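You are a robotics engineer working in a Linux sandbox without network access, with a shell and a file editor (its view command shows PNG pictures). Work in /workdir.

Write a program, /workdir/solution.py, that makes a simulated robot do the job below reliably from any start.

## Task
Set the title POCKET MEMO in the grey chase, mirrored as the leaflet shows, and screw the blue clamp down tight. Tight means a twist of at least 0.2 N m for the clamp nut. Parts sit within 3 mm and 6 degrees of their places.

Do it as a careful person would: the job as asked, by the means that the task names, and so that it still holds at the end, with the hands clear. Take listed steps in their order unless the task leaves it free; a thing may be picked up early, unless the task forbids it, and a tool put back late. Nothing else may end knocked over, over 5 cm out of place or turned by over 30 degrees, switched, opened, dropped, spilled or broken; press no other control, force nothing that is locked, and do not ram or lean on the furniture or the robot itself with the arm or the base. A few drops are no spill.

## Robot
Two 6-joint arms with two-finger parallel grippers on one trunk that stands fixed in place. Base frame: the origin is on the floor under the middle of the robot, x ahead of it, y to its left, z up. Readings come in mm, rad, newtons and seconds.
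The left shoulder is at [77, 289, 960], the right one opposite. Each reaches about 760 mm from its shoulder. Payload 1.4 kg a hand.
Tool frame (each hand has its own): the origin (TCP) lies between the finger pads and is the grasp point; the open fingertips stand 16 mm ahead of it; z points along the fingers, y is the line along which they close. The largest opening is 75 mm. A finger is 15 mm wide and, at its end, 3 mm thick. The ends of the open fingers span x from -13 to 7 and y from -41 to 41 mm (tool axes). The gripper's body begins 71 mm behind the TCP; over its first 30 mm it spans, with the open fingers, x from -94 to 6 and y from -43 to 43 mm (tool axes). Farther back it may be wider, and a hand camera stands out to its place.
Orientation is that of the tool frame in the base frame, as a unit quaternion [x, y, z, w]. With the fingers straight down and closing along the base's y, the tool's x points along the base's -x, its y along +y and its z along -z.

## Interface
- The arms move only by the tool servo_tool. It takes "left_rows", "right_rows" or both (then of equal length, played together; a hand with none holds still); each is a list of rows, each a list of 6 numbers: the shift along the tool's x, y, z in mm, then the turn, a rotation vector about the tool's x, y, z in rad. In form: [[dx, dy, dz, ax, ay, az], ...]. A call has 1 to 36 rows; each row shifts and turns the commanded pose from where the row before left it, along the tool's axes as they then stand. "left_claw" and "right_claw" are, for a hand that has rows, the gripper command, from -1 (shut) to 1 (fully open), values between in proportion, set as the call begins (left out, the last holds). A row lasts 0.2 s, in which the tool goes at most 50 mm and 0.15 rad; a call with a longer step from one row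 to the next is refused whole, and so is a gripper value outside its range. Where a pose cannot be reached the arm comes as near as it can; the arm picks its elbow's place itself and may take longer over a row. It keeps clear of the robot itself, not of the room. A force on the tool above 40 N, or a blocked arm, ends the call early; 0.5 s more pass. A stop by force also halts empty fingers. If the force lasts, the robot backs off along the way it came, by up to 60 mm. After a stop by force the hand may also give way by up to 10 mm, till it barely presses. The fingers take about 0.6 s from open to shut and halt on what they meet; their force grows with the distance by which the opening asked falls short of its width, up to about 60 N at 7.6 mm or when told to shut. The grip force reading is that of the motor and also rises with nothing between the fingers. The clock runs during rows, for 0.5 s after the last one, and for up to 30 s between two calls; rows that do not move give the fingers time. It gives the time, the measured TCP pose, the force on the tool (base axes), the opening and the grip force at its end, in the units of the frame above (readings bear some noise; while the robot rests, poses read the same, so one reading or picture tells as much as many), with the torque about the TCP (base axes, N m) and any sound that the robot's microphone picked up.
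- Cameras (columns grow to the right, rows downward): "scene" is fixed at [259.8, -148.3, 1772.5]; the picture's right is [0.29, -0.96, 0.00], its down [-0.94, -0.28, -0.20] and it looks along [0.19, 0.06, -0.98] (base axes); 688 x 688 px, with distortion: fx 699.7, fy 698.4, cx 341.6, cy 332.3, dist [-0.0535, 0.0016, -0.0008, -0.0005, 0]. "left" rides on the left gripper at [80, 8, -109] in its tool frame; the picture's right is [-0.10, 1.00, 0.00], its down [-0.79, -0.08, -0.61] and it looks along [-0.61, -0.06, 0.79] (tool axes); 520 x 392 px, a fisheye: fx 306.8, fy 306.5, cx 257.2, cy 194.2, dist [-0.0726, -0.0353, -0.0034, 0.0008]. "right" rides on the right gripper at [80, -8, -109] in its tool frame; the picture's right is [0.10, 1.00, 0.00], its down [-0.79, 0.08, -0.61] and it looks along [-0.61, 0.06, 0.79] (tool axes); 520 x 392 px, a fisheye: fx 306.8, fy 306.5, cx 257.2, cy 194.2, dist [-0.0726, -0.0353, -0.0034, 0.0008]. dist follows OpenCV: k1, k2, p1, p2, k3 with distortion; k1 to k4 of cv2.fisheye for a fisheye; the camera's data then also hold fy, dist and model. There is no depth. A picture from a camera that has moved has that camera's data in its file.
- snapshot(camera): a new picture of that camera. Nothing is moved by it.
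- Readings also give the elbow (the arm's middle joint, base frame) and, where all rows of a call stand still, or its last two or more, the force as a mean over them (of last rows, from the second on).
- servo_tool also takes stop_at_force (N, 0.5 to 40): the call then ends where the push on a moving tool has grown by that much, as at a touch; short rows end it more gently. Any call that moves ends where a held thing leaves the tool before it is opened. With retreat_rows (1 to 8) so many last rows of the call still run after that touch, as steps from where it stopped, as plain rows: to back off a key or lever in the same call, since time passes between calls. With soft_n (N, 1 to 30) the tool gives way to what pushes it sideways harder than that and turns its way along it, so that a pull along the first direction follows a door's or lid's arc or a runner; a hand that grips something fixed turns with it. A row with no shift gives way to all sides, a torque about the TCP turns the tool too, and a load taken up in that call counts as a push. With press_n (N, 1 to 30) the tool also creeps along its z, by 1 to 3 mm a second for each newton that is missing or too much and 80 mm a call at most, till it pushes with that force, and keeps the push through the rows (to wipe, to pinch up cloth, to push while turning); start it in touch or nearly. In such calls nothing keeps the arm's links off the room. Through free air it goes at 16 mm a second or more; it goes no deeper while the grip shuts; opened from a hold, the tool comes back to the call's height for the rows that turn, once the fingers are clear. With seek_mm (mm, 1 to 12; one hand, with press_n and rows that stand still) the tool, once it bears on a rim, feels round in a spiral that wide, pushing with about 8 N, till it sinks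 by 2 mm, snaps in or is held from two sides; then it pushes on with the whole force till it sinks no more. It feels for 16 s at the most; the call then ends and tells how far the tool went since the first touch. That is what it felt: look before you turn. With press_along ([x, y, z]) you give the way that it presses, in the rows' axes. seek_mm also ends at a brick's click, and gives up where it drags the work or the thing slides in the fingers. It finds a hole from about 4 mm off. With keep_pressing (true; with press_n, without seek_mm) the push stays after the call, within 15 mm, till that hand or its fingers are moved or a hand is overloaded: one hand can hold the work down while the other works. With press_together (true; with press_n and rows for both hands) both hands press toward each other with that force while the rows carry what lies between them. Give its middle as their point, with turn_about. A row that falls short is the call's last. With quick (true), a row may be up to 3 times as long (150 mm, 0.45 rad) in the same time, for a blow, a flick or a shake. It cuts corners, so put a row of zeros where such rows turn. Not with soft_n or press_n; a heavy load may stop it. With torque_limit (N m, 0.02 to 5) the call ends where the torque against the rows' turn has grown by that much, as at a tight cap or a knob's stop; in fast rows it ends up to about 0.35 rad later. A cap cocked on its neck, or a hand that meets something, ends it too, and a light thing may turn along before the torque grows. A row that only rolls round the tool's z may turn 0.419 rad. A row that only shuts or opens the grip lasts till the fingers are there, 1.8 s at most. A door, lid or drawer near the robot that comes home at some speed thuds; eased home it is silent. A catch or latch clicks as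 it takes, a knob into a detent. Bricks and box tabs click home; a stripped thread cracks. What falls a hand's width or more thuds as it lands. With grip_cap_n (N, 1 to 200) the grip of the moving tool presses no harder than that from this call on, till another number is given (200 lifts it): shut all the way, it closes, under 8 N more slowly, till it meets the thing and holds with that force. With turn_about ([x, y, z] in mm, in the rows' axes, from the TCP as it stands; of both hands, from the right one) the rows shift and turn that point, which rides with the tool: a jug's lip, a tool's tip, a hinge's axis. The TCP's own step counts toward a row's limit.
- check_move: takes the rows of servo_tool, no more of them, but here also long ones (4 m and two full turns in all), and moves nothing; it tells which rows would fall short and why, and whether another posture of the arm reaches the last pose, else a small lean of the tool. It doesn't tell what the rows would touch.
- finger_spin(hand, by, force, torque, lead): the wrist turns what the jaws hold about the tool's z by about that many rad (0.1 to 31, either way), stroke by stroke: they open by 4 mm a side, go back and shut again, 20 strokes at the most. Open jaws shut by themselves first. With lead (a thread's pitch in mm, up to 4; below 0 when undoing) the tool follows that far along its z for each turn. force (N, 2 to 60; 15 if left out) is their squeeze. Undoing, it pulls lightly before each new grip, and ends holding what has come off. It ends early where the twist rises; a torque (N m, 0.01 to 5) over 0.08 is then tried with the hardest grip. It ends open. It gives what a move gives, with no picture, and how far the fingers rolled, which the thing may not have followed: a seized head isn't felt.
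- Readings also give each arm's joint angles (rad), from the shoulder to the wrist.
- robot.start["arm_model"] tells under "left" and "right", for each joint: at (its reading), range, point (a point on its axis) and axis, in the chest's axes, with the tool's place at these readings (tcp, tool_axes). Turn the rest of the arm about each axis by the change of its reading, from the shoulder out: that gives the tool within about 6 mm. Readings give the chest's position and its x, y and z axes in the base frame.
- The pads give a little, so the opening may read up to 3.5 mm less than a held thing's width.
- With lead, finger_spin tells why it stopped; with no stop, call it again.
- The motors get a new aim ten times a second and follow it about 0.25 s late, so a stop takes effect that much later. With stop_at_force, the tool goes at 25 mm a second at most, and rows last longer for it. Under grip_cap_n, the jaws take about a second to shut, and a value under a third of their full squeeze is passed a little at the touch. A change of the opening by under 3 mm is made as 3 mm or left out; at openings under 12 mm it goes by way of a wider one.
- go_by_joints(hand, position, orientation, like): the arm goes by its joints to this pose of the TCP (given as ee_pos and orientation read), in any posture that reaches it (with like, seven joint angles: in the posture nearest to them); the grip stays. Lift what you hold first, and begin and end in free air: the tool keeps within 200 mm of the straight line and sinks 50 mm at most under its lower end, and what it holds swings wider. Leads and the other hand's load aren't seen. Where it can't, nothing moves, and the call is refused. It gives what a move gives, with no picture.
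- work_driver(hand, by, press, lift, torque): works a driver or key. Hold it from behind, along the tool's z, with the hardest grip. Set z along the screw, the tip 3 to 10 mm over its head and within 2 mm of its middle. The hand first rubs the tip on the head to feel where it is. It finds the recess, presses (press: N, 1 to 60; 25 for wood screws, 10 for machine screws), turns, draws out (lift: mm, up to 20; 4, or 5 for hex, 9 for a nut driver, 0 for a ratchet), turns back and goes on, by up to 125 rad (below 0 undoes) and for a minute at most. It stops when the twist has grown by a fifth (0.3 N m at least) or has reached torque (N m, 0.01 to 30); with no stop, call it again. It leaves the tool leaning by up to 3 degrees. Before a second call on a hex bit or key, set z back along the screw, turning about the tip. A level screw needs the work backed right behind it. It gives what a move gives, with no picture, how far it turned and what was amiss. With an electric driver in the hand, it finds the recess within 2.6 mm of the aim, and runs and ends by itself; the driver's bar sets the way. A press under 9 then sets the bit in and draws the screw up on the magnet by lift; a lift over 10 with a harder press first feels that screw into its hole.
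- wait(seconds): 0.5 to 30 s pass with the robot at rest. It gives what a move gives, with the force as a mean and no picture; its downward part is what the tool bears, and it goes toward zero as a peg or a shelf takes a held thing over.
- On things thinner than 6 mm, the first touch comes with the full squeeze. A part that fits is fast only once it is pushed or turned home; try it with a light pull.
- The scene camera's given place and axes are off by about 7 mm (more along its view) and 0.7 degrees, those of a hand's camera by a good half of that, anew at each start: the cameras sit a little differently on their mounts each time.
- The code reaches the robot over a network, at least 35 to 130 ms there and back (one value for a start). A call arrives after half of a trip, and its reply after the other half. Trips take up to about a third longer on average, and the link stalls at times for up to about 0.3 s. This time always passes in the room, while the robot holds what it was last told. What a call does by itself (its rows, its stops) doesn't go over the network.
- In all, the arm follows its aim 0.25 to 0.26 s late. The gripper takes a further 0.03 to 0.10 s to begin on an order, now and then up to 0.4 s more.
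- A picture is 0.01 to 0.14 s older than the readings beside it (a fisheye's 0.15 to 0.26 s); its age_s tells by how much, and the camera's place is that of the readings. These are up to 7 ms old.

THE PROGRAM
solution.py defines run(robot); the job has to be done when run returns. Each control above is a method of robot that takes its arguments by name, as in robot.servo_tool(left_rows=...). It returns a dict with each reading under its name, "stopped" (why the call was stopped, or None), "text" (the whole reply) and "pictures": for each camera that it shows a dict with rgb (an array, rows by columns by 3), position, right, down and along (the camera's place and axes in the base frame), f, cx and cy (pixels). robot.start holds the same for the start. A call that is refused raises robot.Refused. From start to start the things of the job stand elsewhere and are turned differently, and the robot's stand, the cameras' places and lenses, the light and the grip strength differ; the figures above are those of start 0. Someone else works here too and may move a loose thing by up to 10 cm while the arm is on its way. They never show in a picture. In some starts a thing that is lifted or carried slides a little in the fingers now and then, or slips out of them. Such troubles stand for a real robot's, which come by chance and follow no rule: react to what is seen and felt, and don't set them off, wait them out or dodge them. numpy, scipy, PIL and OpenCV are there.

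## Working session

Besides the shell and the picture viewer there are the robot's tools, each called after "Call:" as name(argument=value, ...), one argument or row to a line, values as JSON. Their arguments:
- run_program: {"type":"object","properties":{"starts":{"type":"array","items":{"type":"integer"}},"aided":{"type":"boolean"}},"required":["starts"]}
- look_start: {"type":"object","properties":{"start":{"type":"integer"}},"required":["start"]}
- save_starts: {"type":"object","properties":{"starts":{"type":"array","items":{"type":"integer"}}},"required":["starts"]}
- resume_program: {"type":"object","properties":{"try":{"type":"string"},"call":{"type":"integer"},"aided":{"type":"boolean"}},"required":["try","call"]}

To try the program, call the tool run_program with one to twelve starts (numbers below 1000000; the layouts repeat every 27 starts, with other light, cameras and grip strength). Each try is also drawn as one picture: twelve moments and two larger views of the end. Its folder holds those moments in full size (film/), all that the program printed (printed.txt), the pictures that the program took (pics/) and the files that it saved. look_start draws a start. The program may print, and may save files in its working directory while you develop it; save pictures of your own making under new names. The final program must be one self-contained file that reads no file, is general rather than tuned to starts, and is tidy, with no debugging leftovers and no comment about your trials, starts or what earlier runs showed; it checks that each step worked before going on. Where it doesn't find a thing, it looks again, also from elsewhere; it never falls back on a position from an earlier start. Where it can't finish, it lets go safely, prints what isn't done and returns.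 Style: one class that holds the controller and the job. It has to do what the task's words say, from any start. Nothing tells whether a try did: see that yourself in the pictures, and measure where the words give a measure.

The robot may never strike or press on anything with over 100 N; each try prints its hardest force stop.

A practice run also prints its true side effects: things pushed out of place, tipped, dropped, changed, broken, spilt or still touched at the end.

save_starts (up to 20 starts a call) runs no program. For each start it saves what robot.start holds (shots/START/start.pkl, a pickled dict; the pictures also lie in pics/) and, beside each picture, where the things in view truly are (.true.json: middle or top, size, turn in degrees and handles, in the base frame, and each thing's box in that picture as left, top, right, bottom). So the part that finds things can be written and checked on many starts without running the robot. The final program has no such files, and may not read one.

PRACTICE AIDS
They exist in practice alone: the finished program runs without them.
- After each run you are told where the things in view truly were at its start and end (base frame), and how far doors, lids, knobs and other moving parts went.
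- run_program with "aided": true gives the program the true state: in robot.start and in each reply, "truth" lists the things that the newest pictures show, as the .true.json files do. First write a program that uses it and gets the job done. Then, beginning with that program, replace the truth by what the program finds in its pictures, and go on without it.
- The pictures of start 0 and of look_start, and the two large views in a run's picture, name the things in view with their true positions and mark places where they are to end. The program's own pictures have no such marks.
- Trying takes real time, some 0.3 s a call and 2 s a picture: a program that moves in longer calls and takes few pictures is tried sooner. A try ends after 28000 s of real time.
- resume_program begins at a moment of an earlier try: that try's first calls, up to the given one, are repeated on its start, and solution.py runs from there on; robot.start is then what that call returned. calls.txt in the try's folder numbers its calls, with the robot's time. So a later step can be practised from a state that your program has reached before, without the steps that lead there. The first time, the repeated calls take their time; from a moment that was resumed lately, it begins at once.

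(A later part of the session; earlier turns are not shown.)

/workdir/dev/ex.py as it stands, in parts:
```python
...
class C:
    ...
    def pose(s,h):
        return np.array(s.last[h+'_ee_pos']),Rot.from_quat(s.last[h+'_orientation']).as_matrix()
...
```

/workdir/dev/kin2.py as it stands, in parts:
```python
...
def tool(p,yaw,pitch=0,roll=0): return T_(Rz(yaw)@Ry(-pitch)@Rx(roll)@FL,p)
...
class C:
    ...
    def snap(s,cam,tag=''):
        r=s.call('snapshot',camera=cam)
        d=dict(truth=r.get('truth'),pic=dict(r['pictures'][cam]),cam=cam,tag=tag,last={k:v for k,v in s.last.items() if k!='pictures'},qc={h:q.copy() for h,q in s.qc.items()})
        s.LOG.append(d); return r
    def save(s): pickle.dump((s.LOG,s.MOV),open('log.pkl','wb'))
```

Call:
run_program(
  starts=[108,111,113,115,118,120,123,125,130,132,133,134],
  aided=true,
)

```text
start 108: the program ran to its end; ended at 28 s after 36 calls; force stops 0; side effects: none; picture: runs/009_start108/film.png
truly, at the start (base frame, mm): type chase middle [541.0, -64.0, 755.0], turned -88.0 degrees; letter p block middle [456.0, -72.0, 752.0], turned 122.0 degrees; letter o block middle [471.0, -311.0, 760.0], turned -76.0 degrees; letter c block middle [415.0, -364.0, 746.0], turned -179.0 degrees; letter k block middle [378.0, -1.0, 752.0], turned -11.0 degrees; letter e block middle [420.0, -54.0, 752.0], turned 92.0 degrees; letter t block middle [470.0, 31.0, 752.0], turned 121.0 degrees; type spacer middle [654.0, -19.0, 750.0], turned -44.0 degrees; letter m block middle [586.0, 178.0, 760.0], turned 72.0 degrees; letter e block middle [527.0, 92.0, 760.0], turned 169.0 degrees; letter m block middle [571.0, -353.0, 752.0], turned -98.0 degrees; letter o block middle [343.0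, -65.0, 752.0], turned 138.0 degrees; type spacer middle [411.0, -118.0, 750.0], turned -115.0 degrees; line clamp middle [649.0, -115.0, 750.0], turned -121.0 degrees; clamp nut middle [556.0, -232.0, 755.0], turned 81.0 degrees; letter r block middle [545.0, 130.0, 760.0], turned -90.0 degrees
truly, at the end (base frame, mm): type chase middle [541.0, -64.0, 755.0], turned -88.0 degrees; letter p block middle [456.0, -72.0, 752.0], turned 122.0 degrees; letter o block middle [471.0, -311.0, 760.0], turned -76.0 degrees; letter c block middle [415.0, -364.0, 746.0], turned -179.0 degrees; letter k block middle [378.0, -1.0, 752.0], turned -11.0 degrees; letter e block middle [420.0, -54.0, 752.0], turned 92.0 degrees; letter t block middle [470.0, 31.0, 752.0], turned 121.0 degrees; type spacer middle [654.0, -19.0, 750.0], turned -44.0 degrees; letter m block middle [586.0, 178.0, 760.0], turned 72.0 degrees; letter e block middle [527.0, 92.0, 760.0], turned 169.0 degrees; letter m block middle [571.0, -353.0, 752.0], turned -98.0 degrees; letter o block middle [343.0, -65.0, 752.0], turned 138.0 degrees; type spacer middle [411.0, -118.0, 750.0], turned -115.0 degrees; line clamp middle [649.0, -115.0, 750.0], turned -121.0 degrees; clamp nut middle [556.0, -232.0, 755.0], turned 81.0 degrees; letter r block middle [545.0, 130.0, 760.0], turned -90.0 degrees

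start 111: the program ran to its end; ended at 28 s after 36 calls; force stops 0; side effects: none; picture: runs/009_start111/film.png
truly, at the start (base frame, mm): type chase middle [362.0, -129.0, 755.0], turned 89.0 degrees; letter p block middle [447.0, -288.0, 760.0], turned -79.0 degrees; letter o block middle [528.0, -413.0, 748.0], turned -5.0 degrees; letter c block middle [427.0, -78.0, 752.0], turned -167.0 degrees; letter k block middle [508.0, 77.0, 760.0], turned 174.0 degrees; letter e block middle [642.0, -42.0, 752.0], turned -10.0 degrees; letter t block middle [503.0, -103.0, 752.0], turned 162.0 degrees; type spacer middle [428.0, -143.0, 750.0], turned 173.0 degrees; letter m block middle [465.0, -55.0, 752.0], turned -1.0 degrees; letter e block middle [598.0, 11.0, 752.0], turned 10.0 degrees; letter m block middle [561.0, -257.0, 760.0], turned -7.0 degrees; letter o block middle [456.0, 24.0, 748.0], turned -172.0 degrees; type spacer middle [331.0, -16.0, 750.0], turned -75.0 degrees; line clamp middle [274.0, 121.0, 750.0], turned -128.0 degrees; clamp nut middle [614.0, -260.0, 746.0], turned -46.0 degrees; letter r block middle [495.0, 130.0, 760.0], turned -90.0 degrees
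truly, at the end (base frame, mm): type chase middle [362.0, -129.0, 755.0], turned 89.0 degrees; letter p block middle [447.0, -288.0, 760.0], turned -79.0 degrees; letter o block middle [528.0, -413.0, 748.0], turned -5.0 degrees; letter c block middle [427.0, -78.0, 752.0], turned -167.0 degrees; letter k block middle [508.0, 77.0, 760.0], turned 174.0 degrees; letter e block middle [642.0, -42.0, 752.0], turned -10.0 degrees; letter t block middle [503.0, -103.0, 752.0], turned 162.0 degrees; type spacer middle [428.0, -143.0, 750.0], turned 173.0 degrees; letter m block middle [465.0, -55.0, 752.0], turned -1.0 degrees; letter e block middle [598.0, 11.0, 752.0], turned 10.0 degrees; letter m block middle [561.0, -257.0, 760.0], turned -7.0 degrees; letter o block middle [456.0, 24.0, 748.0], turned -172.0 degrees; type spacer middle [331.0, -16.0, 750.0], turned -75.0 degrees; line clamp middle [274.0, 121.0, 750.0], turned -128.0 degrees; clamp nut middle [614.0, -260.0, 746.0], turned -46.0 degrees; letter r block middle [495.0, 130.0, 760.0], turned -90.0 degrees

start 113: the program ran to its end; ended at 29 s after 36 calls; force stops 0; side effects: none; picture: runs/009_start113/film.png
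truly, at the start (base frame, mm): type chase middle [462.0, 89.0, 755.0], turned 98.0 degrees; letter p block middle [646.0, 79.0, 752.0], turned -127.0 degrees; letter o block middle [284.0, -75.0, 752.0], turned -143.0 degrees; letter c block middle [608.0, -162.0, 752.0], turned 88.0 degrees; letter k block middle [517.0, 235.0, 760.0], turned 141.0 degrees; letter e block middle [581.0, 344.0, 760.0], turned -51.0 degrees; letter t block middle [416.0, 233.0, 752.0], turned 178.0 degrees; type spacer middle [549.0, -18.0, 750.0], turned -12.0 degrees; letter m block middle [563.0, 114.0, 752.0], turned -15.0 degrees; letter e block middle [580.0, 70.0, 752.0], turned -144.0 degrees; letter m block middle [635.0, -13.0, 752.0], turned 120.0 degrees; letter o block middle [379.0, 44.0, 752.0], turned -25.0 degrees; type spacer middle [481.0, -216.0, 745.0], turned 126.0 degrees; line clamp middle [312.0, 207.0, 750.0], turned 80.0 degrees; clamp nut middle [381.0, -19.0, 746.0], turned -131.0 degrees; letter f block middle [447.0, -168.0, 760.0], turned -90.0 degrees
truly, at the end (base frame, mm): type chase middle [462.0, 89.0, 755.0], turned 98.0 degrees; letter p block middle [646.0, 79.0, 752.0], turned -127.0 degrees; letter o block middle [284.0, -75.0, 752.0], turned -143.0 degrees; letter c block middle [608.0, -162.0, 752.0], turned 88.0 degrees; letter k block middle [517.0, 235.0, 760.0], turned 141.0 degrees; letter e block middle [581.0, 344.0, 760.0], turned -51.0 degrees; letter t block middle [416.0, 233.0, 752.0], turned 178.0 degrees; type spacer middle [549.0, -18.0, 750.0], turned -12.0 degrees; letter m block middle [563.0, 114.0, 752.0], turned -15.0 degrees; letter e block middle [580.0, 70.0, 752.0], turned -144.0 degrees; letter m block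 middle [635.0, -13.0, 752.0], turned 120.0 degrees; letter o block middle [379.0, 44.0, 752.0], turned -25.0 degrees; type spacer middle [481.0, -216.0, 745.0], turned 126.0 degrees; line clamp middle [312.0, 207.0, 750.0], turned 80.0 degrees; clamp nut middle [381.0, -19.0, 746.0], turned -131.0 degrees; letter f block middle [447.0, -168.0, 760.0], turned -90.0 degrees

start 115: the program ran to its end; ended at 27 s after 36 calls; force stops 0; side effects: none; picture: runs/009_start115/film.png
truly, at the start (base frame, mm): type chase middle [535.0, -64.0, 755.0], turned -5.0 degrees; letter p block middle [410.0, 46.0, 752.0], turned 141.0 degrees; letter o block middle [589.0, -143.0, 752.0], turned -90.0 degrees; letter c block middle [468.0, -226.0, 760.0], turned -117.0 degrees; letter k block middle [630.0, 117.0, 752.0], turned 84.0 degrees; letter e block middle [299.0, -50.0, 752.0], turned -71.0 degrees; letter t block middle [454.0, -169.0, 748.0], turned 8.0 degrees; type spacer middle [515.0, 113.0, 758.0], turned 25.0 degrees; letter m block middle [486.0, -141.0, 752.0], turned -101.0 degrees; letter e block middle [368.0, 45.0, 752.0], turned 50.0 degrees; letter m block middle [337.0, -208.0, 752.0], turned -168.0 degrees; letter o block middle [267.0, 114.0, 752.0], turned -38.0 degrees; type spacer middle [450.0, 43.0, 750.0], turned 1.0 degrees; line clamp middle [516.0, 35.0, 750.0], turned -7.0 degrees; clamp nut middle [364.0, -64.0, 746.0], turned 18.0 degrees; eraser middle [270.0, 533.0, 754.0], turned -90.0 degrees
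truly, at the end (base frame, mm): type chase middle [535.0, -64.0, 755.0], turned -5.0 degrees; letter p block middle [410.0, 46.0, 752.0], turned 141.0 degrees; letter o block middle [589.0, -143.0, 752.0], turned -90.0 degrees; letter c block middle [468.0, -226.0, 760.0], turned -117.0 degrees; letter k block middle [630.0, 117.0, 752.0], turned 84.0 degrees; letter e block middle [299.0, -50.0, 752.0], turned -71.0 degrees; letter t block middle [454.0, -169.0, 748.0], turned 8.0 degrees; type spacer middle [515.0, 113.0, 758.0], turned 25.0 degrees; letter m block middle [486.0, -141.0, 752.0], turned -101.0 degrees; letter e block middle [368.0, 45.0, 752.0], turned 50.0 degrees; letter m block middle [337.0, -208.0, 752.0], turned -168.0 degrees; letter o block middle [267.0, 114.0, 752.0], turned -38.0 degrees; type spacer middle [450.0, 43.0, 750.0], turned 1.0 degrees; line clamp middle [516.0, 35.0, 750.0], turned -7.0 degrees; clamp nut middle [364.0, -64.0, 746.0], turned 18.0 degrees; letter r block middle [490.0, 182.0, 760.0], turned -91.0 degrees

start 118: the program ran to its end; ended at 27 s after 36 calls; force stops 0; side effects: none; picture: runs/009_start118/film.png
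truly, at the start (base frame, mm): type chase middle [408.0, -54.0, 755.0], turned 152.0 degrees; letter p block middle [566.0, 63.0, 752.0], turned 86.0 degrees; letter o block middle [541.0, -1.0, 752.0], turned -144.0 degrees; letter c block middle [560.0, -354.0, 752.0], turned 114.0 degrees; letter k block middle [590.0, -14.0, 752.0], turned -56.0 degrees; letter e block middle [532.0, -107.0, 752.0], turned -43.0 degrees; letter t block middle [607.0, 62.0, 752.0], turned 91.0 degrees; type spacer middle [281.0, 201.0, 750.0], turned -108.0 degrees; letter m block middle [597.0, 136.0, 752.0], turned 154.0 degrees; letter e block middle [551.0, -298.0, 760.0], turned -116.0 degrees; letter m block middle [350.0, -206.0, 752.0], turned 179.0 degrees; letter o block middle [377.0, 156.0, 748.0], turned 76.0 degrees; type spacer middle [403.0, -352.0, 750.0], turned 22.0 degrees; line clamp middle [589.0, -87.0, 750.0], turned 105.0 degrees; clamp nut middle [413.0, 64.0, 746.0], turned 144.0 degrees; paste cloth middle [450.0, 403.0, 760.0], its own corners [[384.0, 424.0, 745.0], [372.0, 309.0, 745.0], [479.0, 319.0, 746.0], [527.0, 439.0, 747.0]], 40% lying open
truly, at the end (base frame, mm): type chase middle [408.0, -54.0, 755.0], turned 152.0 degrees; letter p block middle [566.0, 63.0, 752.0], turned 86.0 degrees; letter o block middle [541.0, -1.0, 752.0], turned -144.0 degrees; letter c block middle [560.0, -354.0, 752.0], turned 114.0 degrees; letter k block middle [590.0, -14.0, 752.0], turned -56.0 degrees; letter e block middle [532.0, -107.0, 752.0], turned -43.0 degrees; letter t block middle [607.0, 62.0, 752.0], turned 91.0 degrees; type spacer middle [281.0, 201.0, 750.0], turned -108.0 degrees; letter m block middle [597.0, 136.0, 752.0], turned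 154.0 degrees; letter e block middle [551.0, -298.0, 760.0], turned -116.0 degrees; letter m block middle [350.0, -206.0, 752.0], turned 179.0 degrees; letter o block middle [377.0, 156.0, 748.0], turned 76.0 degrees; type spacer middle [403.0, -352.0, 750.0], turned 22.0 degrees; line clamp middle [589.0, -87.0, 750.0], turned 105.0 degrees; clamp nut middle [413.0, 64.0, 746.0], turned 144.0 degrees; letter r block middle [487.0, 191.0, 760.0], turned -92.0 degrees

start 120: the program ran to its end; ended at 29 s after 36 calls; force stops 0; side effects: none; picture: runs/009_start120/film.png
truly, at the start (base frame, mm): type chase middle [480.0, 91.0, 755.0], turned -92.0 degrees; letter p block middle [411.0, 80.0, 752.0], turned 142.0 degrees; letter o block middle [324.0, -100.0, 752.0], turned -160.0 degrees; letter c block middle [438.0, 218.0, 760.0], turned 148.0 degrees; letter k block middle [603.0, 272.0, 752.0], turned -173.0 degrees; letter e block middle [349.0, 146.0, 752.0], turned -34.0 degrees; letter t block middle [598.0, 148.0, 752.0], turned -84.0 degrees; type spacer middle [364.0, 338.0, 750.0], turned -24.0 degrees; letter m block middle [614.0, 212.0, 752.0], turned -63.0 degrees; letter e block middle [356.0, -23.0, 752.0], turned 79.0 degrees; letter m block middle [285.0, 72.0, 752.0], turned 45.0 degrees; letter o block middle [522.0, 188.0, 747.0], turned -6.0 degrees; type spacer middle [346.0, 40.0, 750.0], turned 69.0 degrees; line clamp middle [585.0, 72.0, 750.0], turned 115.0 degrees; clamp nut middle [457.0, -35.0, 751.0], turned -50.0 degrees; letter r block middle [495.0, 280.0, 760.0], turned -90.0 degrees
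truly, at the end (base frame, mm): type chase middle [480.0, 91.0, 755.0], turned -92.0 degrees; letter p block middle [411.0, 80.0, 752.0], turned 142.0 degrees; letter o block middle [324.0, -100.0, 752.0], turned -160.0 degrees; letter c block middle [438.0, 218.0, 760.0], turned 148.0 degrees; letter k block middle [603.0, 272.0, 752.0], turned -173.0 degrees; letter e block middle [349.0, 146.0, 752.0], turned -34.0 degrees; letter t block middle [598.0, 148.0, 752.0], turned -84.0 degrees; type spacer middle [364.0, 338.0, 750.0], turned -24.0 degrees; letter m block middle [614.0, 212.0, 752.0], turned -63.0 degrees; letter e block middle [356.0, -23.0, 752.0], turned 79.0 degrees; letter m block middle [285.0, 72.0, 752.0], turned 45.0 degrees; letter o block middle [522.0, 188.0, 747.0], turned -6.0 degrees; type spacer middle [346.0, 40.0, 750.0], turned 69.0 degrees; line clamp middle [585.0, 72.0, 750.0], turned 115.0 degrees; clamp nut middle [457.0, -35.0, 751.0], turned -50.0 degrees; letter r block middle [495.0, 280.0, 760.0], turned -90.0 degrees

start 123: the program ran to its end; ended at 30 s after 36 calls; force stops 0; side effects: none; picture: runs/009_start123/film.png
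truly, at the start (base frame, mm): type chase middle [465.0, -33.0, 755.0], turned -93.0 degrees; letter p block middle [348.0, 47.0, 752.0], turned 57.0 degrees; letter o block middle [564.0, 77.0, 752.0], turned -13.0 degrees; letter c block middle [588.0, -114.0, 752.0], turned -65.0 degrees; letter k block middle [610.0, 68.0, 752.0], turned 143.0 degrees; letter e block middle [535.0, -82.0, 752.0], turned 179.0 degrees; letter t block middle [460.0, 273.0, 748.0], turned 8.0 degrees; type spacer middle [642.0, -56.0, 750.0], turned 31.0 degrees; letter m block middle [328.0, 208.0, 752.0], turned -71.0 degrees; letter e block middle [475.0, -258.0, 760.0], turned -50.0 degrees; letter m block middle [311.0, -89.0, 752.0], turned 143.0 degrees; letter o block middle [360.0, 135.0, 752.0], turned -154.0 degrees; type spacer middle [381.0, -27.0, 750.0], turned 36.0 degrees; line clamp middle [564.0, -23.0, 750.0], turned -171.0 degrees; clamp nut middle [556.0, -214.0, 746.0], turned 157.0 degrees; letter f block middle [385.0, -303.0, 760.0], turned -74.0 degrees
truly, at the end (base frame, mm): type chase middle [465.0, -33.0, 755.0], turned -93.0 degrees; letter p block middle [348.0, 47.0, 752.0], turned 57.0 degrees; letter o block middle [564.0, 77.0, 752.0], turned -13.0 degrees; letter c block middle [588.0, -114.0, 752.0], turned -65.0 degrees; letter k block middle [610.0, 68.0, 752.0], turned 143.0 degrees; letter e block middle [535.0, -82.0, 752.0], turned 179.0 degrees; letter t block middle [460.0, 273.0, 748.0], turned 8.0 degrees; type spacer middle [642.0, -56.0, 750.0], turned 31.0 degrees; letter m block middle [328.0, 208.0, 752.0], turned -71.0 degrees; letter e block middle [475.0, -258.0, 760.0], turned -50.0 degrees; letter o block middle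 [360.0, 135.0, 752.0], turned -154.0 degrees; type spacer middle [381.0, -27.0, 750.0], turned 36.0 degrees; line clamp middle [564.0, -23.0, 750.0], turned -171.0 degrees; clamp nut middle [556.0, -214.0, 746.0], turned 157.0 degrees; letter r block middle [495.0, 180.0, 760.0], turned -90.0 degrees; type board middle [495.0, 180.0, 746.0], turned -90.0 degrees

start 125: the program ran to its end; ended at 29 s after 36 calls; force stops 0; side effects: none; picture: runs/009_start125/film.png
truly, at the start (base frame, mm): type chase middle [427.0, 24.0, 755.0], turned 121.0 degrees; letter p block middle [654.0, -155.0, 752.0], turned 2.0 degrees; letter o block middle [539.0, -266.0, 752.0], turned -81.0 degrees; letter c block middle [544.0, -115.0, 760.0], turned -92.0 degrees; letter k block middle [608.0, 146.0, 752.0], turned -59.0 degrees; letter e block middle [438.0, -150.0, 760.0], turned 173.0 degrees; letter t block middle [324.0, -90.0, 752.0], turned -43.0 degrees; type spacer middle [275.0, 177.0, 750.0], turned -164.0 degrees; letter m block middle [596.0, 182.0, 752.0], turned 5.0 degrees; letter e block middle [305.0, 121.0, 752.0], turned -2.0 degrees; letter m block middle [505.0, -94.0, 760.0], turned -134.0 degrees; letter o block middle [551.0, 128.0, 747.0], turned 115.0 degrees; type spacer middle [352.0, -145.0, 750.0], turned 81.0 degrees; line clamp middle [581.0, 70.0, 750.0], turned 125.0 degrees; clamp nut middle [589.0, -259.0, 746.0], turned -45.0 degrees; letter f block middle [447.0, -218.0, 760.0], turned -90.0 degrees
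truly, at the end (base frame, mm): type chase middle [427.0, 24.0, 755.0], turned 121.0 degrees; letter p block middle [654.0, -155.0, 752.0], turned 2.0 degrees; letter o block middle [539.0, -266.0, 752.0], turned -81.0 degrees; letter c block middle [544.0, -115.0, 760.0], turned -92.0 degrees; letter k block middle [608.0, 146.0, 752.0], turned -59.0 degrees; letter e block middle [438.0, -150.0, 760.0], turned 173.0 degrees; letter t block middle [324.0, -90.0, 752.0], turned -43.0 degrees; type spacer middle [275.0, 177.0, 750.0], turned -164.0 degrees; letter m block middle [596.0, 182.0, 752.0], turned 5.0 degrees; letter e block middle [305.0, 121.0, 752.0], turned -2.0 degrees; letter m block middle [505.0, -94.0, 760.0], turned -134.0 degrees; letter o block middle [551.0, 128.0, 747.0], turned 115.0 degrees; type spacer middle [352.0, -145.0, 750.0], turned 81.0 degrees; line clamp middle [581.0, 70.0, 750.0], turned 125.0 degrees; clamp nut middle [589.0, -259.0, 746.0], turned -45.0 degrees; letter f block middle [447.0, -218.0, 760.0], turned -90.0 degrees

start 130: the program ran to its end; ended at 28 s after 36 calls; force stops 0; side effects: none; picture: runs/009_start130/film.png
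truly, at the start (base frame, mm): type chase middle [457.0, 86.0, 755.0], turned -89.0 degrees; letter p block middle [311.0, -206.0, 748.0], turned 27.0 degrees; letter o block middle [368.0, 125.0, 752.0], turned 92.0 degrees; letter c block middle [450.0, -184.0, 760.0], turned 95.0 degrees; letter k block middle [447.0, 270.0, 760.0], turned -14.0 degrees; letter e block middle [556.0, 58.0, 752.0], turned 1.0 degrees; letter t block middle [379.0, 320.0, 752.0], turned 75.0 degrees; type spacer middle [619.0, 90.0, 750.0], turned -128.0 degrees; letter m block middle [371.0, 164.0, 752.0], turned 136.0 degrees; letter e block middle [423.0, -86.0, 760.0], turned -8.0 degrees; letter m block middle [380.0, -169.0, 760.0], turned -98.0 degrees; letter o block middle [612.0, 312.0, 752.0], turned -160.0 degrees; type spacer middle [347.0, 18.0, 750.0], turned -24.0 degrees; line clamp middle [543.0, 135.0, 750.0], turned -102.0 degrees; clamp nut middle [537.0, -252.0, 746.0], turned 78.0 degrees; letter f block middle [359.0, -210.0, 760.0], turned -70.0 degrees
truly, at the end (base frame, mm): type chase middle [457.0, 86.0, 755.0], turned -89.0 degrees; letter p block middle [311.0, -206.0, 748.0], turned 27.0 degrees; letter o block middle [368.0, 125.0, 752.0], turned 92.0 degrees; letter c block middle [450.0, -184.0, 760.0], turned 95.0 degrees; letter k block middle [447.0, 270.0, 760.0], turned -14.0 degrees; letter e block middle [556.0, 58.0, 752.0], turned 1.0 degrees; letter t block middle [379.0, 320.0, 752.0], turned 75.0 degrees; type spacer middle [619.0, 90.0, 750.0], turned -128.0 degrees; letter m block middle [371.0, 164.0, 752.0], turned 136.0 degrees; letter e block middle [423.0, -86.0, 760.0], turned -8.0 degrees; letter m block middle [380.0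, -169.0, 760.0], turned -98.0 degrees; letter o block middle [612.0, 312.0, 752.0], turned -160.0 degrees; type spacer middle [347.0, 18.0, 750.0], turned -24.0 degrees; line clamp middle [543.0, 135.0, 750.0], turned -102.0 degrees; clamp nut middle [537.0, -252.0, 746.0], turned 78.0 degrees; letter f block middle [359.0, -210.0, 760.0], turned -70.0 degrees

start 132: the program ran to its end; ended at 29 s after 36 calls; force stops 0; side effects: none; picture: runs/009_start132/film.png
truly, at the start (base frame, mm): type chase middle [402.0, -28.0, 755.0], turned -174.0 degrees; letter p block middle [304.0, -164.0, 752.0], turned 37.0 degrees; letter o block middle [394.0, 112.0, 752.0], turned -164.0 degrees; letter c block middle [519.0, -51.0, 752.0], turned 154.0 degrees; letter k block middle [396.0, 46.0, 752.0], turned -148.0 degrees; letter e block middle [624.0, -32.0, 752.0], turned 9.0 degrees; letter t block middle [684.0, 178.0, 752.0], turned -166.0 degrees; type spacer middle [516.0, 306.0, 758.0], turned 24.0 degrees; letter m block middle [447.0, 324.0, 748.0], turned 22.0 degrees; letter e block middle [291.0, 134.0, 752.0], turned -79.0 degrees; letter m block middle [586.0, -62.0, 752.0], turned -107.0 degrees; letter o block middle [349.0, 206.0, 752.0], turned -152.0 degrees; type spacer middle [467.0, -327.0, 750.0], turned 166.0 degrees; line clamp middle [498.0, 61.0, 750.0], turned 2.0 degrees; clamp nut middle [291.0, -101.0, 746.0], turned -178.0 degrees; letter f block middle [447.0, -218.0, 760.0], turned -90.0 degrees
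truly, at the end (base frame, mm): type chase middle [402.0, -28.0, 755.0], turned -174.0 degrees; letter p block middle [304.0, -164.0, 752.0], turned 37.0 degrees; letter o block middle [394.0, 112.0, 752.0], turned -164.0 degrees; letter c block middle [519.0, -51.0, 752.0], turned 154.0 degrees; letter k block middle [396.0, 46.0, 752.0], turned -148.0 degrees; letter e block middle [624.0, -32.0, 752.0], turned 9.0 degrees; letter t block middle [684.0, 178.0, 752.0], turned -166.0 degrees; type spacer middle [516.0, 306.0, 758.0], turned 24.0 degrees; letter m block middle [447.0, 324.0, 748.0], turned 22.0 degrees; letter e block middle [291.0, 134.0, 752.0], turned -79.0 degrees; letter m block middle [586.0, -62.0, 752.0], turned -107.0 degrees; letter o block middle [349.0, 206.0, 752.0], turned -152.0 degrees; type spacer middle [467.0, -327.0, 750.0], turned 166.0 degrees; line clamp middle [498.0, 61.0, 750.0], turned 2.0 degrees; clamp nut middle [291.0, -101.0, 746.0], turned -178.0 degrees; letter r block middle [495.0, 230.0, 760.0], turned -90.0 degrees

start 133: the program ran to its end; ended at 28 s after 36 calls; force stops 0; side effects: none; picture: runs/009_start133/film.png
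truly, at the start (base frame, mm): type chase middle [449.0, 109.0, 755.0], turned -134.0 degrees; letter p block middle [639.0, -147.0, 752.0], turned -109.0 degrees; letter o block middle [564.0, 182.0, 752.0], turned -18.0 degrees; letter c block middle [606.0, 162.0, 752.0], turned -164.0 degrees; letter k block middle [548.0, 403.0, 760.0], turned 24.0 degrees; letter e block middle [463.0, 421.0, 746.0], turned -107.0 degrees; letter t block middle [546.0, 228.0, 746.0], turned 77.0 degrees; type spacer middle [542.0, 334.0, 758.0], turned -65.0 degrees; letter m block middle [657.0, 149.0, 752.0], turned 98.0 degrees; letter e block middle [369.0, -181.0, 752.0], turned -61.0 degrees; letter m block middle [344.0, -57.0, 752.0], turned -122.0 degrees; letter o block middle [631.0, 115.0, 752.0], turned -108.0 degrees; type spacer middle [597.0, 68.0, 750.0], turned -137.0 degrees; line clamp middle [633.0, -59.0, 750.0], turned -1.0 degrees; clamp nut middle [459.0, -47.0, 754.0], turned 101.0 degrees; letter r block middle [495.0, 330.0, 760.0], turned -90.0 degrees
truly, at the end (base frame, mm): type chase middle [449.0, 109.0, 755.0], turned -134.0 degrees; letter p block middle [639.0, -147.0, 752.0], turned -109.0 degrees; letter o block middle [564.0, 182.0, 752.0], turned -18.0 degrees; letter c block middle [606.0, 162.0, 752.0], turned -164.0 degrees; letter k block middle [548.0, 403.0, 760.0], turned 24.0 degrees; letter e block middle [463.0, 421.0, 746.0], turned -107.0 degrees; letter t block middle [546.0, 228.0, 746.0], turned 77.0 degrees; type spacer middle [542.0, 334.0, 758.0], turned -65.0 degrees; letter m block middle [657.0, 149.0, 752.0], turned 98.0 degrees; letter e block middle [369.0, -181.0, 752.0], turned -61.0 degrees; letter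 m block middle [344.0, -57.0, 752.0], turned -122.0 degrees; letter o block middle [631.0, 115.0, 752.0], turned -108.0 degrees; type spacer middle [597.0, 68.0, 750.0], turned -137.0 degrees; line clamp middle [633.0, -59.0, 750.0], turned -1.0 degrees; clamp nut middle [459.0, -47.0, 754.0], turned 101.0 degrees; letter r block middle [495.0, 330.0, 760.0], turned -90.0 degrees

start 134: the program ran to its end; ended at 27 s after 36 calls; force stops 0; side effects: none; picture: runs/009_start134/film.png
truly, at the start (base frame, mm): type chase middle [407.0, 28.0, 755.0], turned 166.0 degrees; letter p block middle [597.0, -24.0, 752.0], turned -39.0 degrees; letter o block middle [357.0, -245.0, 752.0], turned -37.0 degrees; letter c block middle [663.0, -181.0, 752.0], turned 176.0 degrees; letter k block middle [531.0, 171.0, 760.0], turned 151.0 degrees; letter e block middle [610.0, 143.0, 752.0], turned 177.0 degrees; letter t block middle [605.0, 188.0, 746.0], turned 157.0 degrees; type spacer middle [520.0, -28.0, 750.0], turned -88.0 degrees; letter m block middle [314.0, -92.0, 752.0], turned -114.0 degrees; letter e block middle [386.0, -54.0, 752.0], turned -111.0 degrees; letter m block middle [519.0, -337.0, 752.0], turned -25.0 degrees; letter o block middle [523.0, 15.0, 752.0], turned -135.0 degrees; type spacer middle [246.0, 23.0, 750.0], turned -124.0 degrees; line clamp middle [538.0, -75.0, 750.0], turned 1.0 degrees; clamp nut middle [464.0, -96.0, 746.0], turned 179.0 degrees; letter r block middle [495.0, 180.0, 760.0], turned -90.0 degrees
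truly, at the end (base frame, mm): type chase middle [407.0, 28.0, 755.0], turned 166.0 degrees; letter p block middle [597.0, -24.0, 752.0], turned -39.0 degrees; letter o block middle [357.0, -245.0, 752.0], turned -37.0 degrees; letter c block middle [663.0, -181.0, 752.0], turned 176.0 degrees; letter k block middle [531.0, 171.0, 760.0], turned 151.0 degrees; letter e block middle [610.0, 143.0, 752.0], turned 177.0 degrees; letter t block middle [605.0, 188.0, 746.0], turned 157.0 degrees; type spacer middle [520.0, -28.0, 750.0], turned -88.0 degrees; letter m block middle [314.0, -92.0, 752.0], turned -114.0 degrees; letter e block middle [386.0, -54.0, 752.0], turned -111.0 degrees; letter m block middle [519.0, -337.0, 752.0], turned -25.0 degrees; letter o block middle [523.0, 15.0, 752.0], turned -135.0 degrees; type spacer middle [246.0, 23.0, 750.0], turned -124.0 degrees; line clamp middle [538.0, -75.0, 750.0], turned 1.0 degrees; clamp nut middle [464.0, -96.0, 746.0], turned 179.0 degrees; letter r block middle [495.0, 180.0, 760.0], turned -90.0 degrees
```

```bash
ls /workdir/runs; du -sh /workdir/runs; df -h /workdir | tail -1
```

```text
003_start0
004_start11
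004_start38
005_start38
006_start38
007_start38
008_start38
009_start108
009_start111
009_start113
009_start115
009_start118
009_start120
009_start123
009_start125
009_start130
009_start132
009_start133
009_start134
526M	/workdir/runs
/dev/vda        252G  2.4G   79G   3% /
```

```bash
cd /workdir
cat > dev/a.py <<'E'
import sys,pickle,glob; sys.path.insert(0,'/workdir/dev')
from kin2 import *
from vis import *
L,M=pickle.load(open(f'/workdir/runs/009_start{sys.argv[1]}/log.pkl','rb'))
S=[l['pic']['rgb'][:330,:,::-1] for l in L if l['cam']==sys.argv[2]]
cv2.imwrite('/workdir/v/a.png',np.vstack([np.hstack(S[i:i+3]) for i in range(0,12,3)]))
E
python3 dev/a.py 133 left
```

```text
(no output)
```

View /workdir/v/a.png

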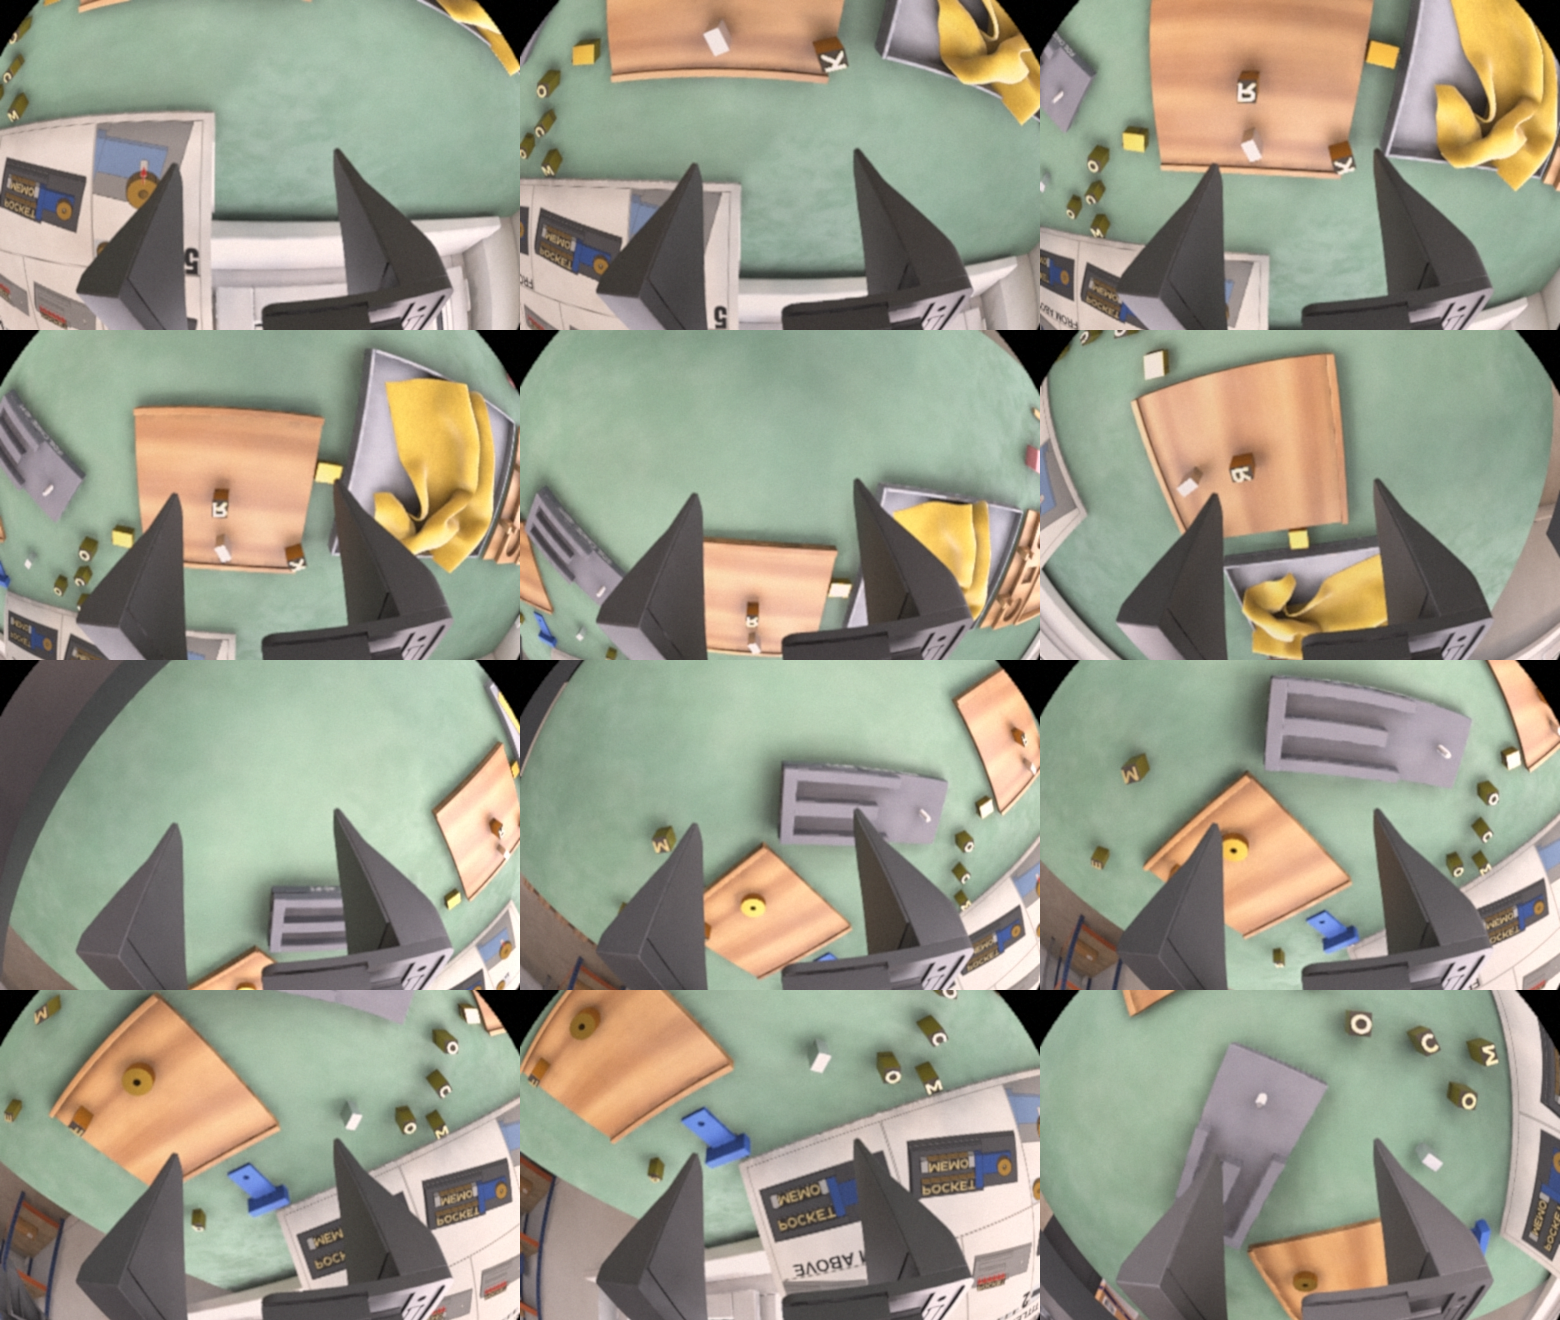

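```bash
cd /workdir; cat > dev/a.py <<'E'
import sys,pickle,glob; sys.path.insert(0,'/workdir/dev')
from kin2 import *
from vis import *
S=[]
for f in sorted(glob.glob('/workdir/runs/009_*/log.pkl')):
    L,M=pickle.load(open(f,'rb'))
    S.append([l['pic']['rgb'][:300,:,::-1] for l in L if l['cam']=='right'][2])
cv2.imwrite('/workdir/v/a.png',np.vstack([np.hstack(S[i:i+3]) for i in range(0,12,3)]))
E
python3 dev/a.py
```

```text
(no output)
```

View /workdir/v/a.png

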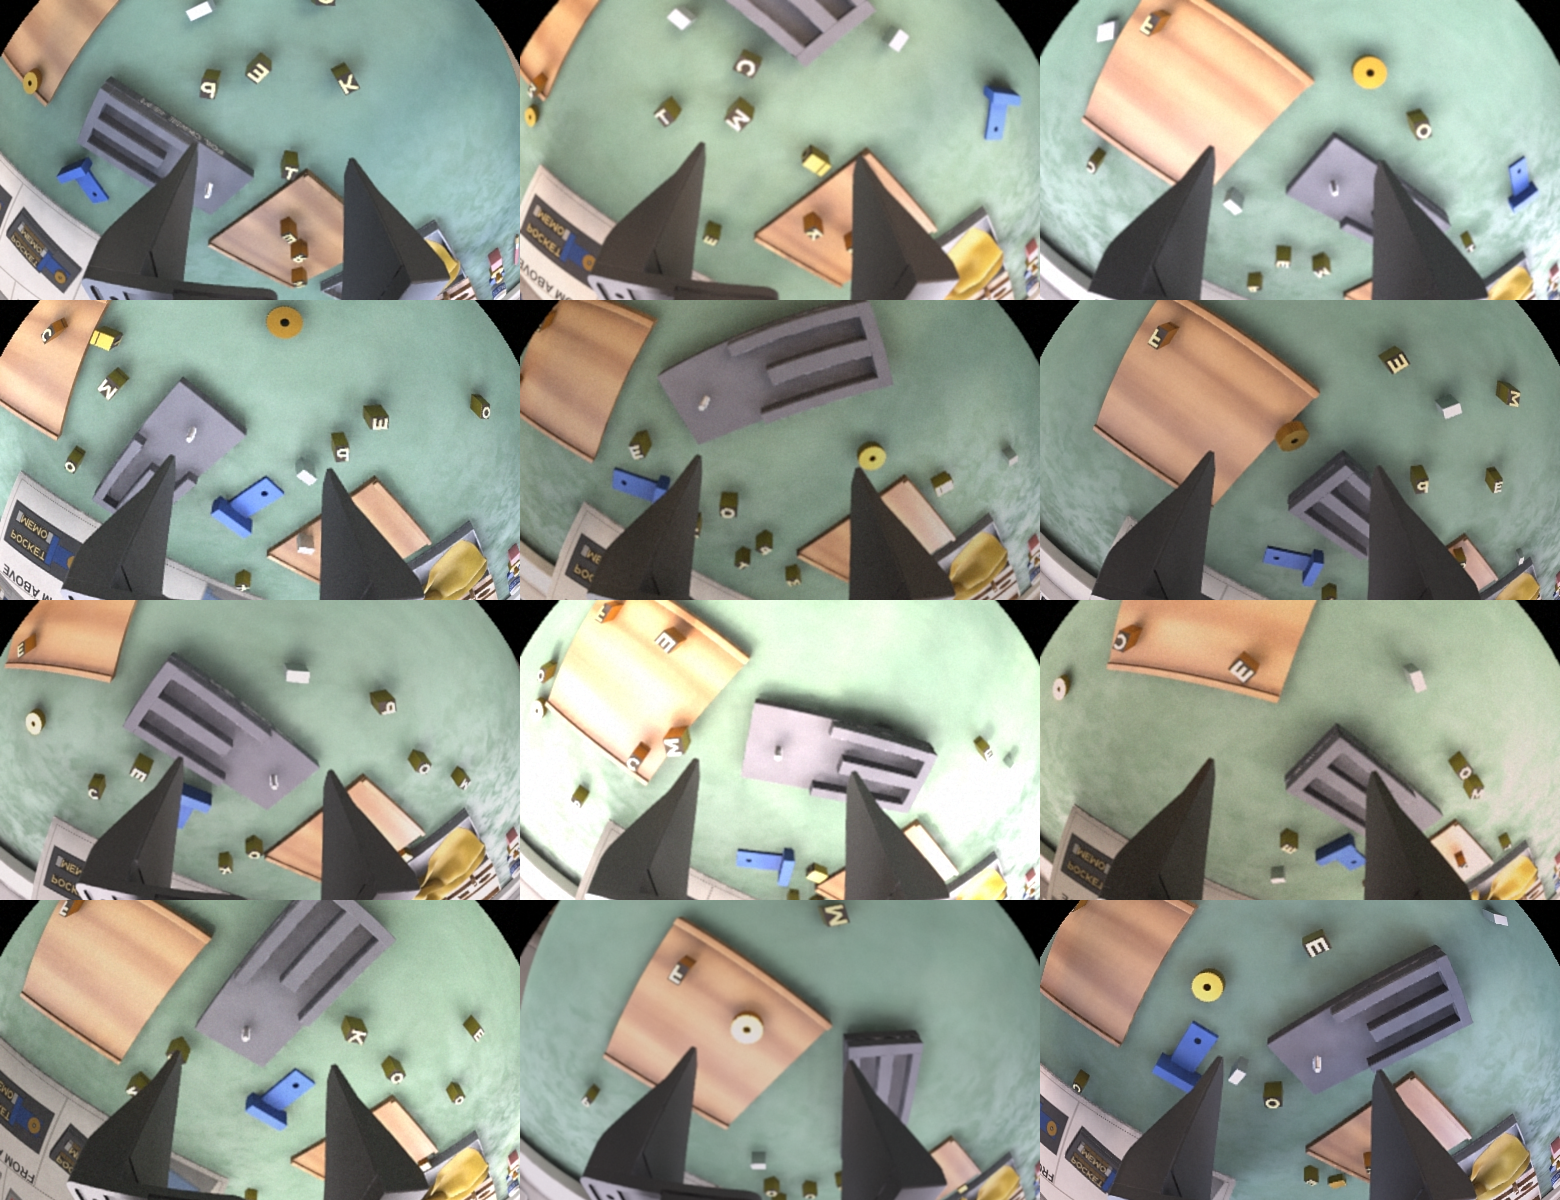

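```bash
cd /workdir; cp solution.py dev/survey_exp.py; cat > solution.py <<'E'
import sys; sys.path.insert(0,'/workdir/dev')
from survey_exp import *
import survey_exp
def run(robot):
    c=C(robot);K=c.k
    outer=[(-8,)+r for r in ROWS[::-1]]+[(0,400,860,0,-85)];inner=[(40,)+ROWS[0],(38,)+ROWS[1],(35,)+ROWS[2],(32,)+ROWS[3],(27,)+ROWS[4],(20,480,850,0,85)]
    seq={'left':outer+inner,'right':inner+outer}
    for i in range(12):
        both(c,{h:pose(c,h,*seq[h][i]) for h in K})
        for h in K: c.snap(h,'survey')
    c.LOG[0]['truth0']=tr=robot.start.get('truth')
    rng=np.random.default_rng(0)
    for h in K:
        both(c,{g:pose(c,g,-20,300,900,0) for g in K})
        for t in tr:
            P=np.array(t['centre'])
            if (P[1]>0)!=(h=='left') or not any(w in t['name'] for w in('letter','spacer','clamp','chase')): continue
            az=c.az(h,P);n=0
            if 'chase' in t['name']: P=P-56*np.array([np.cos(D(t['yaw'])),np.sin(D(t['yaw'])),0])
            for dy,pit,off in ((-100,0,50),(-50,15,15),(0,0,60),(50,10,25),(100,20,10),(0,25,15),(30,35,10),(-30,35,10),(0,40,0)):
                T=tool([P[0],P[1],800],az+D(dy),D(pit));T[:2,3]+=off*np.array([np.cos(az+D(dy)),np.sin(az+D(dy))])
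                q=K[h].ik(T)
                if not K[h].ok(q,.03) or n>=5 or T[0,3]>650 or abs(T[1,3])>330: continue
                if n==0: both(c,{h:K[h].ik(T_(T[:3,:3],T[:3,3]+[0,0,8]))})
                both(c,{h:q});c.snap(h,t['name']);n+=1
    c.save()
E
```

```text
(no output)
```

Call:
run_program(
  starts=[138,142,159],
  aided=true,
)

```text
start 138: the program ran to its end; ended at 247 s after 178 calls; force stops 0; side effects: none; picture: runs/010_start138/film.png
truly, at the start (base frame, mm): type chase middle [362.0, -129.0, 755.0], turned 89.0 degrees; letter p block middle [447.0, -288.0, 760.0], turned -79.0 degrees; letter o block middle [528.0, -413.0, 748.0], turned -5.0 degrees; letter c block middle [427.0, -78.0, 752.0], turned -167.0 degrees; letter k block middle [508.0, 77.0, 760.0], turned 174.0 degrees; letter e block middle [642.0, -42.0, 752.0], turned -10.0 degrees; letter t block middle [503.0, -103.0, 752.0], turned 162.0 degrees; type spacer middle [428.0, -143.0, 750.0], turned 173.0 degrees; letter m block middle [465.0, -55.0, 752.0], turned -1.0 degrees; letter e block middle [598.0, 11.0, 752.0], turned 10.0 degrees; letter m block middle [561.0, -257.0, 760.0], turned -7.0 degrees; letter o block middle [456.0, 24.0, 748.0], turned -172.0 degrees; type spacer middle [331.0, -16.0, 750.0], turned -75.0 degrees; line clamp middle [274.0, 121.0, 750.0], turned -128.0 degrees; clamp nut middle [614.0, -260.0, 746.0], turned -46.0 degrees; letter f block middle [443.0, -357.0, 760.0], turned -95.0 degrees
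truly, at the end (base frame, mm): type chase middle [362.0, -129.0, 755.0], turned 89.0 degrees; letter p block middle [447.0, -288.0, 760.0], turned -79.0 degrees; letter o block middle [528.0, -413.0, 748.0], turned -5.0 degrees; letter c block middle [427.0, -78.0, 752.0], turned -167.0 degrees; letter k block middle [508.0, 77.0, 760.0], turned 174.0 degrees; letter e block middle [642.0, -42.0, 752.0], turned -10.0 degrees; letter t block middle [503.0, -103.0, 752.0], turned 162.0 degrees; type spacer middle [428.0, -143.0, 750.0], turned 173.0 degrees; letter m block middle [465.0, -55.0, 752.0], turned -1.0 degrees; letter e block middle [598.0, 11.0, 752.0], turned 10.0 degrees; letter m block middle [582.0, -224.0, 748.0], turned 38.0 degrees; letter o block middle [456.0, 24.0, 748.0], turned -172.0 degrees; type spacer middle [331.0, -16.0, 750.0], turned -75.0 degrees; line clamp middle [274.0, 121.0, 750.0], turned -128.0 degrees; clamp nut middle [614.0, -260.0, 746.0], turned -46.0 degrees; type board middle [495.0, -313.0, 746.0], turned -95.0 degrees

start 142: the program ran to its end; ended at 304 s after 208 calls; force stops 0; side effects: none; picture: runs/010_start142/film.png
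truly, at the start (base frame, mm): type chase middle [535.0, -64.0, 755.0], turned -5.0 degrees; letter p block middle [410.0, 46.0, 752.0], turned 141.0 degrees; letter o block middle [589.0, -143.0, 752.0], turned -90.0 degrees; letter c block middle [468.0, -226.0, 760.0], turned -117.0 degrees; letter k block middle [630.0, 117.0, 752.0], turned 84.0 degrees; letter e block middle [299.0, -50.0, 752.0], turned -71.0 degrees; letter t block middle [454.0, -169.0, 748.0], turned 8.0 degrees; type spacer middle [515.0, 113.0, 758.0], turned 25.0 degrees; letter m block middle [486.0, -141.0, 752.0], turned -101.0 degrees; letter e block middle [368.0, 45.0, 752.0], turned 50.0 degrees; letter m block middle [337.0, -208.0, 752.0], turned -168.0 degrees; letter o block middle [267.0, 114.0, 752.0], turned -38.0 degrees; type spacer middle [450.0, 43.0, 750.0], turned 1.0 degrees; line clamp middle [516.0, 35.0, 750.0], turned -7.0 degrees; clamp nut middle [364.0, -64.0, 746.0], turned 18.0 degrees; letter f block middle [467.0, -312.0, 760.0], turned -84.0 degrees
truly, at the end (base frame, mm): type chase middle [535.0, -64.0, 755.0], turned -5.0 degrees; letter p block middle [410.0, 46.0, 752.0], turned 141.0 degrees; letter o block middle [589.0, -143.0, 752.0], turned -90.0 degrees; letter c block middle [468.0, -226.0, 760.0], turned -117.0 degrees; letter k block middle [630.0, 117.0, 752.0], turned 84.0 degrees; letter e block middle [299.0, -50.0, 752.0], turned -71.0 degrees; letter t block middle [454.0, -169.0, 748.0], turned 8.0 degrees; type spacer middle [515.0, 113.0, 758.0], turned 25.0 degrees; letter m block middle [486.0, -141.0, 752.0], turned -101.0 degrees; letter e block middle [368.0, 45.0, 752.0], turned 50.0 degrees; letter m block middle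 [337.0, -208.0, 752.0], turned -168.0 degrees; letter o block middle [267.0, 114.0, 752.0], turned -38.0 degrees; type spacer middle [450.0, 43.0, 750.0], turned 1.0 degrees; line clamp middle [516.0, 35.0, 750.0], turned -7.0 degrees; clamp nut middle [364.0, -64.0, 746.0], turned 18.0 degrees; letter f block middle [467.0, -312.0, 760.0], turned -84.0 degrees

start 159: the program ran to its end; ended at 269 s after 191 calls; force stops 0; side effects: none; picture: runs/010_start159/film.png
truly, at the start (base frame, mm): type chase middle [402.0, -28.0, 755.0], turned -174.0 degrees; letter p block middle [304.0, -164.0, 752.0], turned 37.0 degrees; letter o block middle [394.0, 112.0, 752.0], turned -164.0 degrees; letter c block middle [519.0, -51.0, 752.0], turned 154.0 degrees; letter k block middle [396.0, 46.0, 752.0], turned -148.0 degrees; letter e block middle [624.0, -32.0, 752.0], turned 9.0 degrees; letter t block middle [684.0, 178.0, 752.0], turned -166.0 degrees; type spacer middle [516.0, 306.0, 758.0], turned 24.0 degrees; letter m block middle [447.0, 324.0, 748.0], turned 22.0 degrees; letter e block middle [291.0, 134.0, 752.0], turned -79.0 degrees; letter m block middle [586.0, -62.0, 752.0], turned -107.0 degrees; letter o block middle [349.0, 206.0, 752.0], turned -152.0 degrees; type spacer middle [467.0, -327.0, 750.0], turned 166.0 degrees; line clamp middle [498.0, 61.0, 750.0], turned 2.0 degrees; clamp nut middle [291.0, -101.0, 746.0], turned -178.0 degrees; letter f block middle [447.0, -218.0, 760.0], turned -90.0 degrees
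truly, at the end (base frame, mm): type chase middle [402.0, -28.0, 755.0], turned -174.0 degrees; letter p block middle [304.0, -164.0, 752.0], turned 37.0 degrees; letter o block middle [345.0, 37.0, 752.0], turned -170.0 degrees; letter c block middle [519.0, -51.0, 752.0], turned 154.0 degrees; letter k block middle [396.0, 46.0, 752.0], turned -148.0 degrees; letter e block middle [624.0, -32.0, 752.0], turned 9.0 degrees; letter t block middle [684.0, 178.0, 752.0], turned -166.0 degrees; type spacer middle [516.0, 306.0, 758.0], turned 24.0 degrees; letter m block middle [447.0, 324.0, 748.0], turned 22.0 degrees; letter e block middle [291.0, 134.0, 752.0], turned -79.0 degrees; letter m block middle [586.0, -62.0, 752.0], turned -107.0 degrees; letter o block middle [349.0, 206.0, 752.0], turned -152.0 degrees; type spacer middle [467.0, -327.0, 750.0], turned 166.0 degrees; line clamp middle [498.0, 61.0, 750.0], turned 2.0 degrees; clamp nut middle [291.0, -101.0, 746.0], turned -178.0 degrees; letter f block middle [447.0, -218.0, 760.0], turned -90.0 degrees
```

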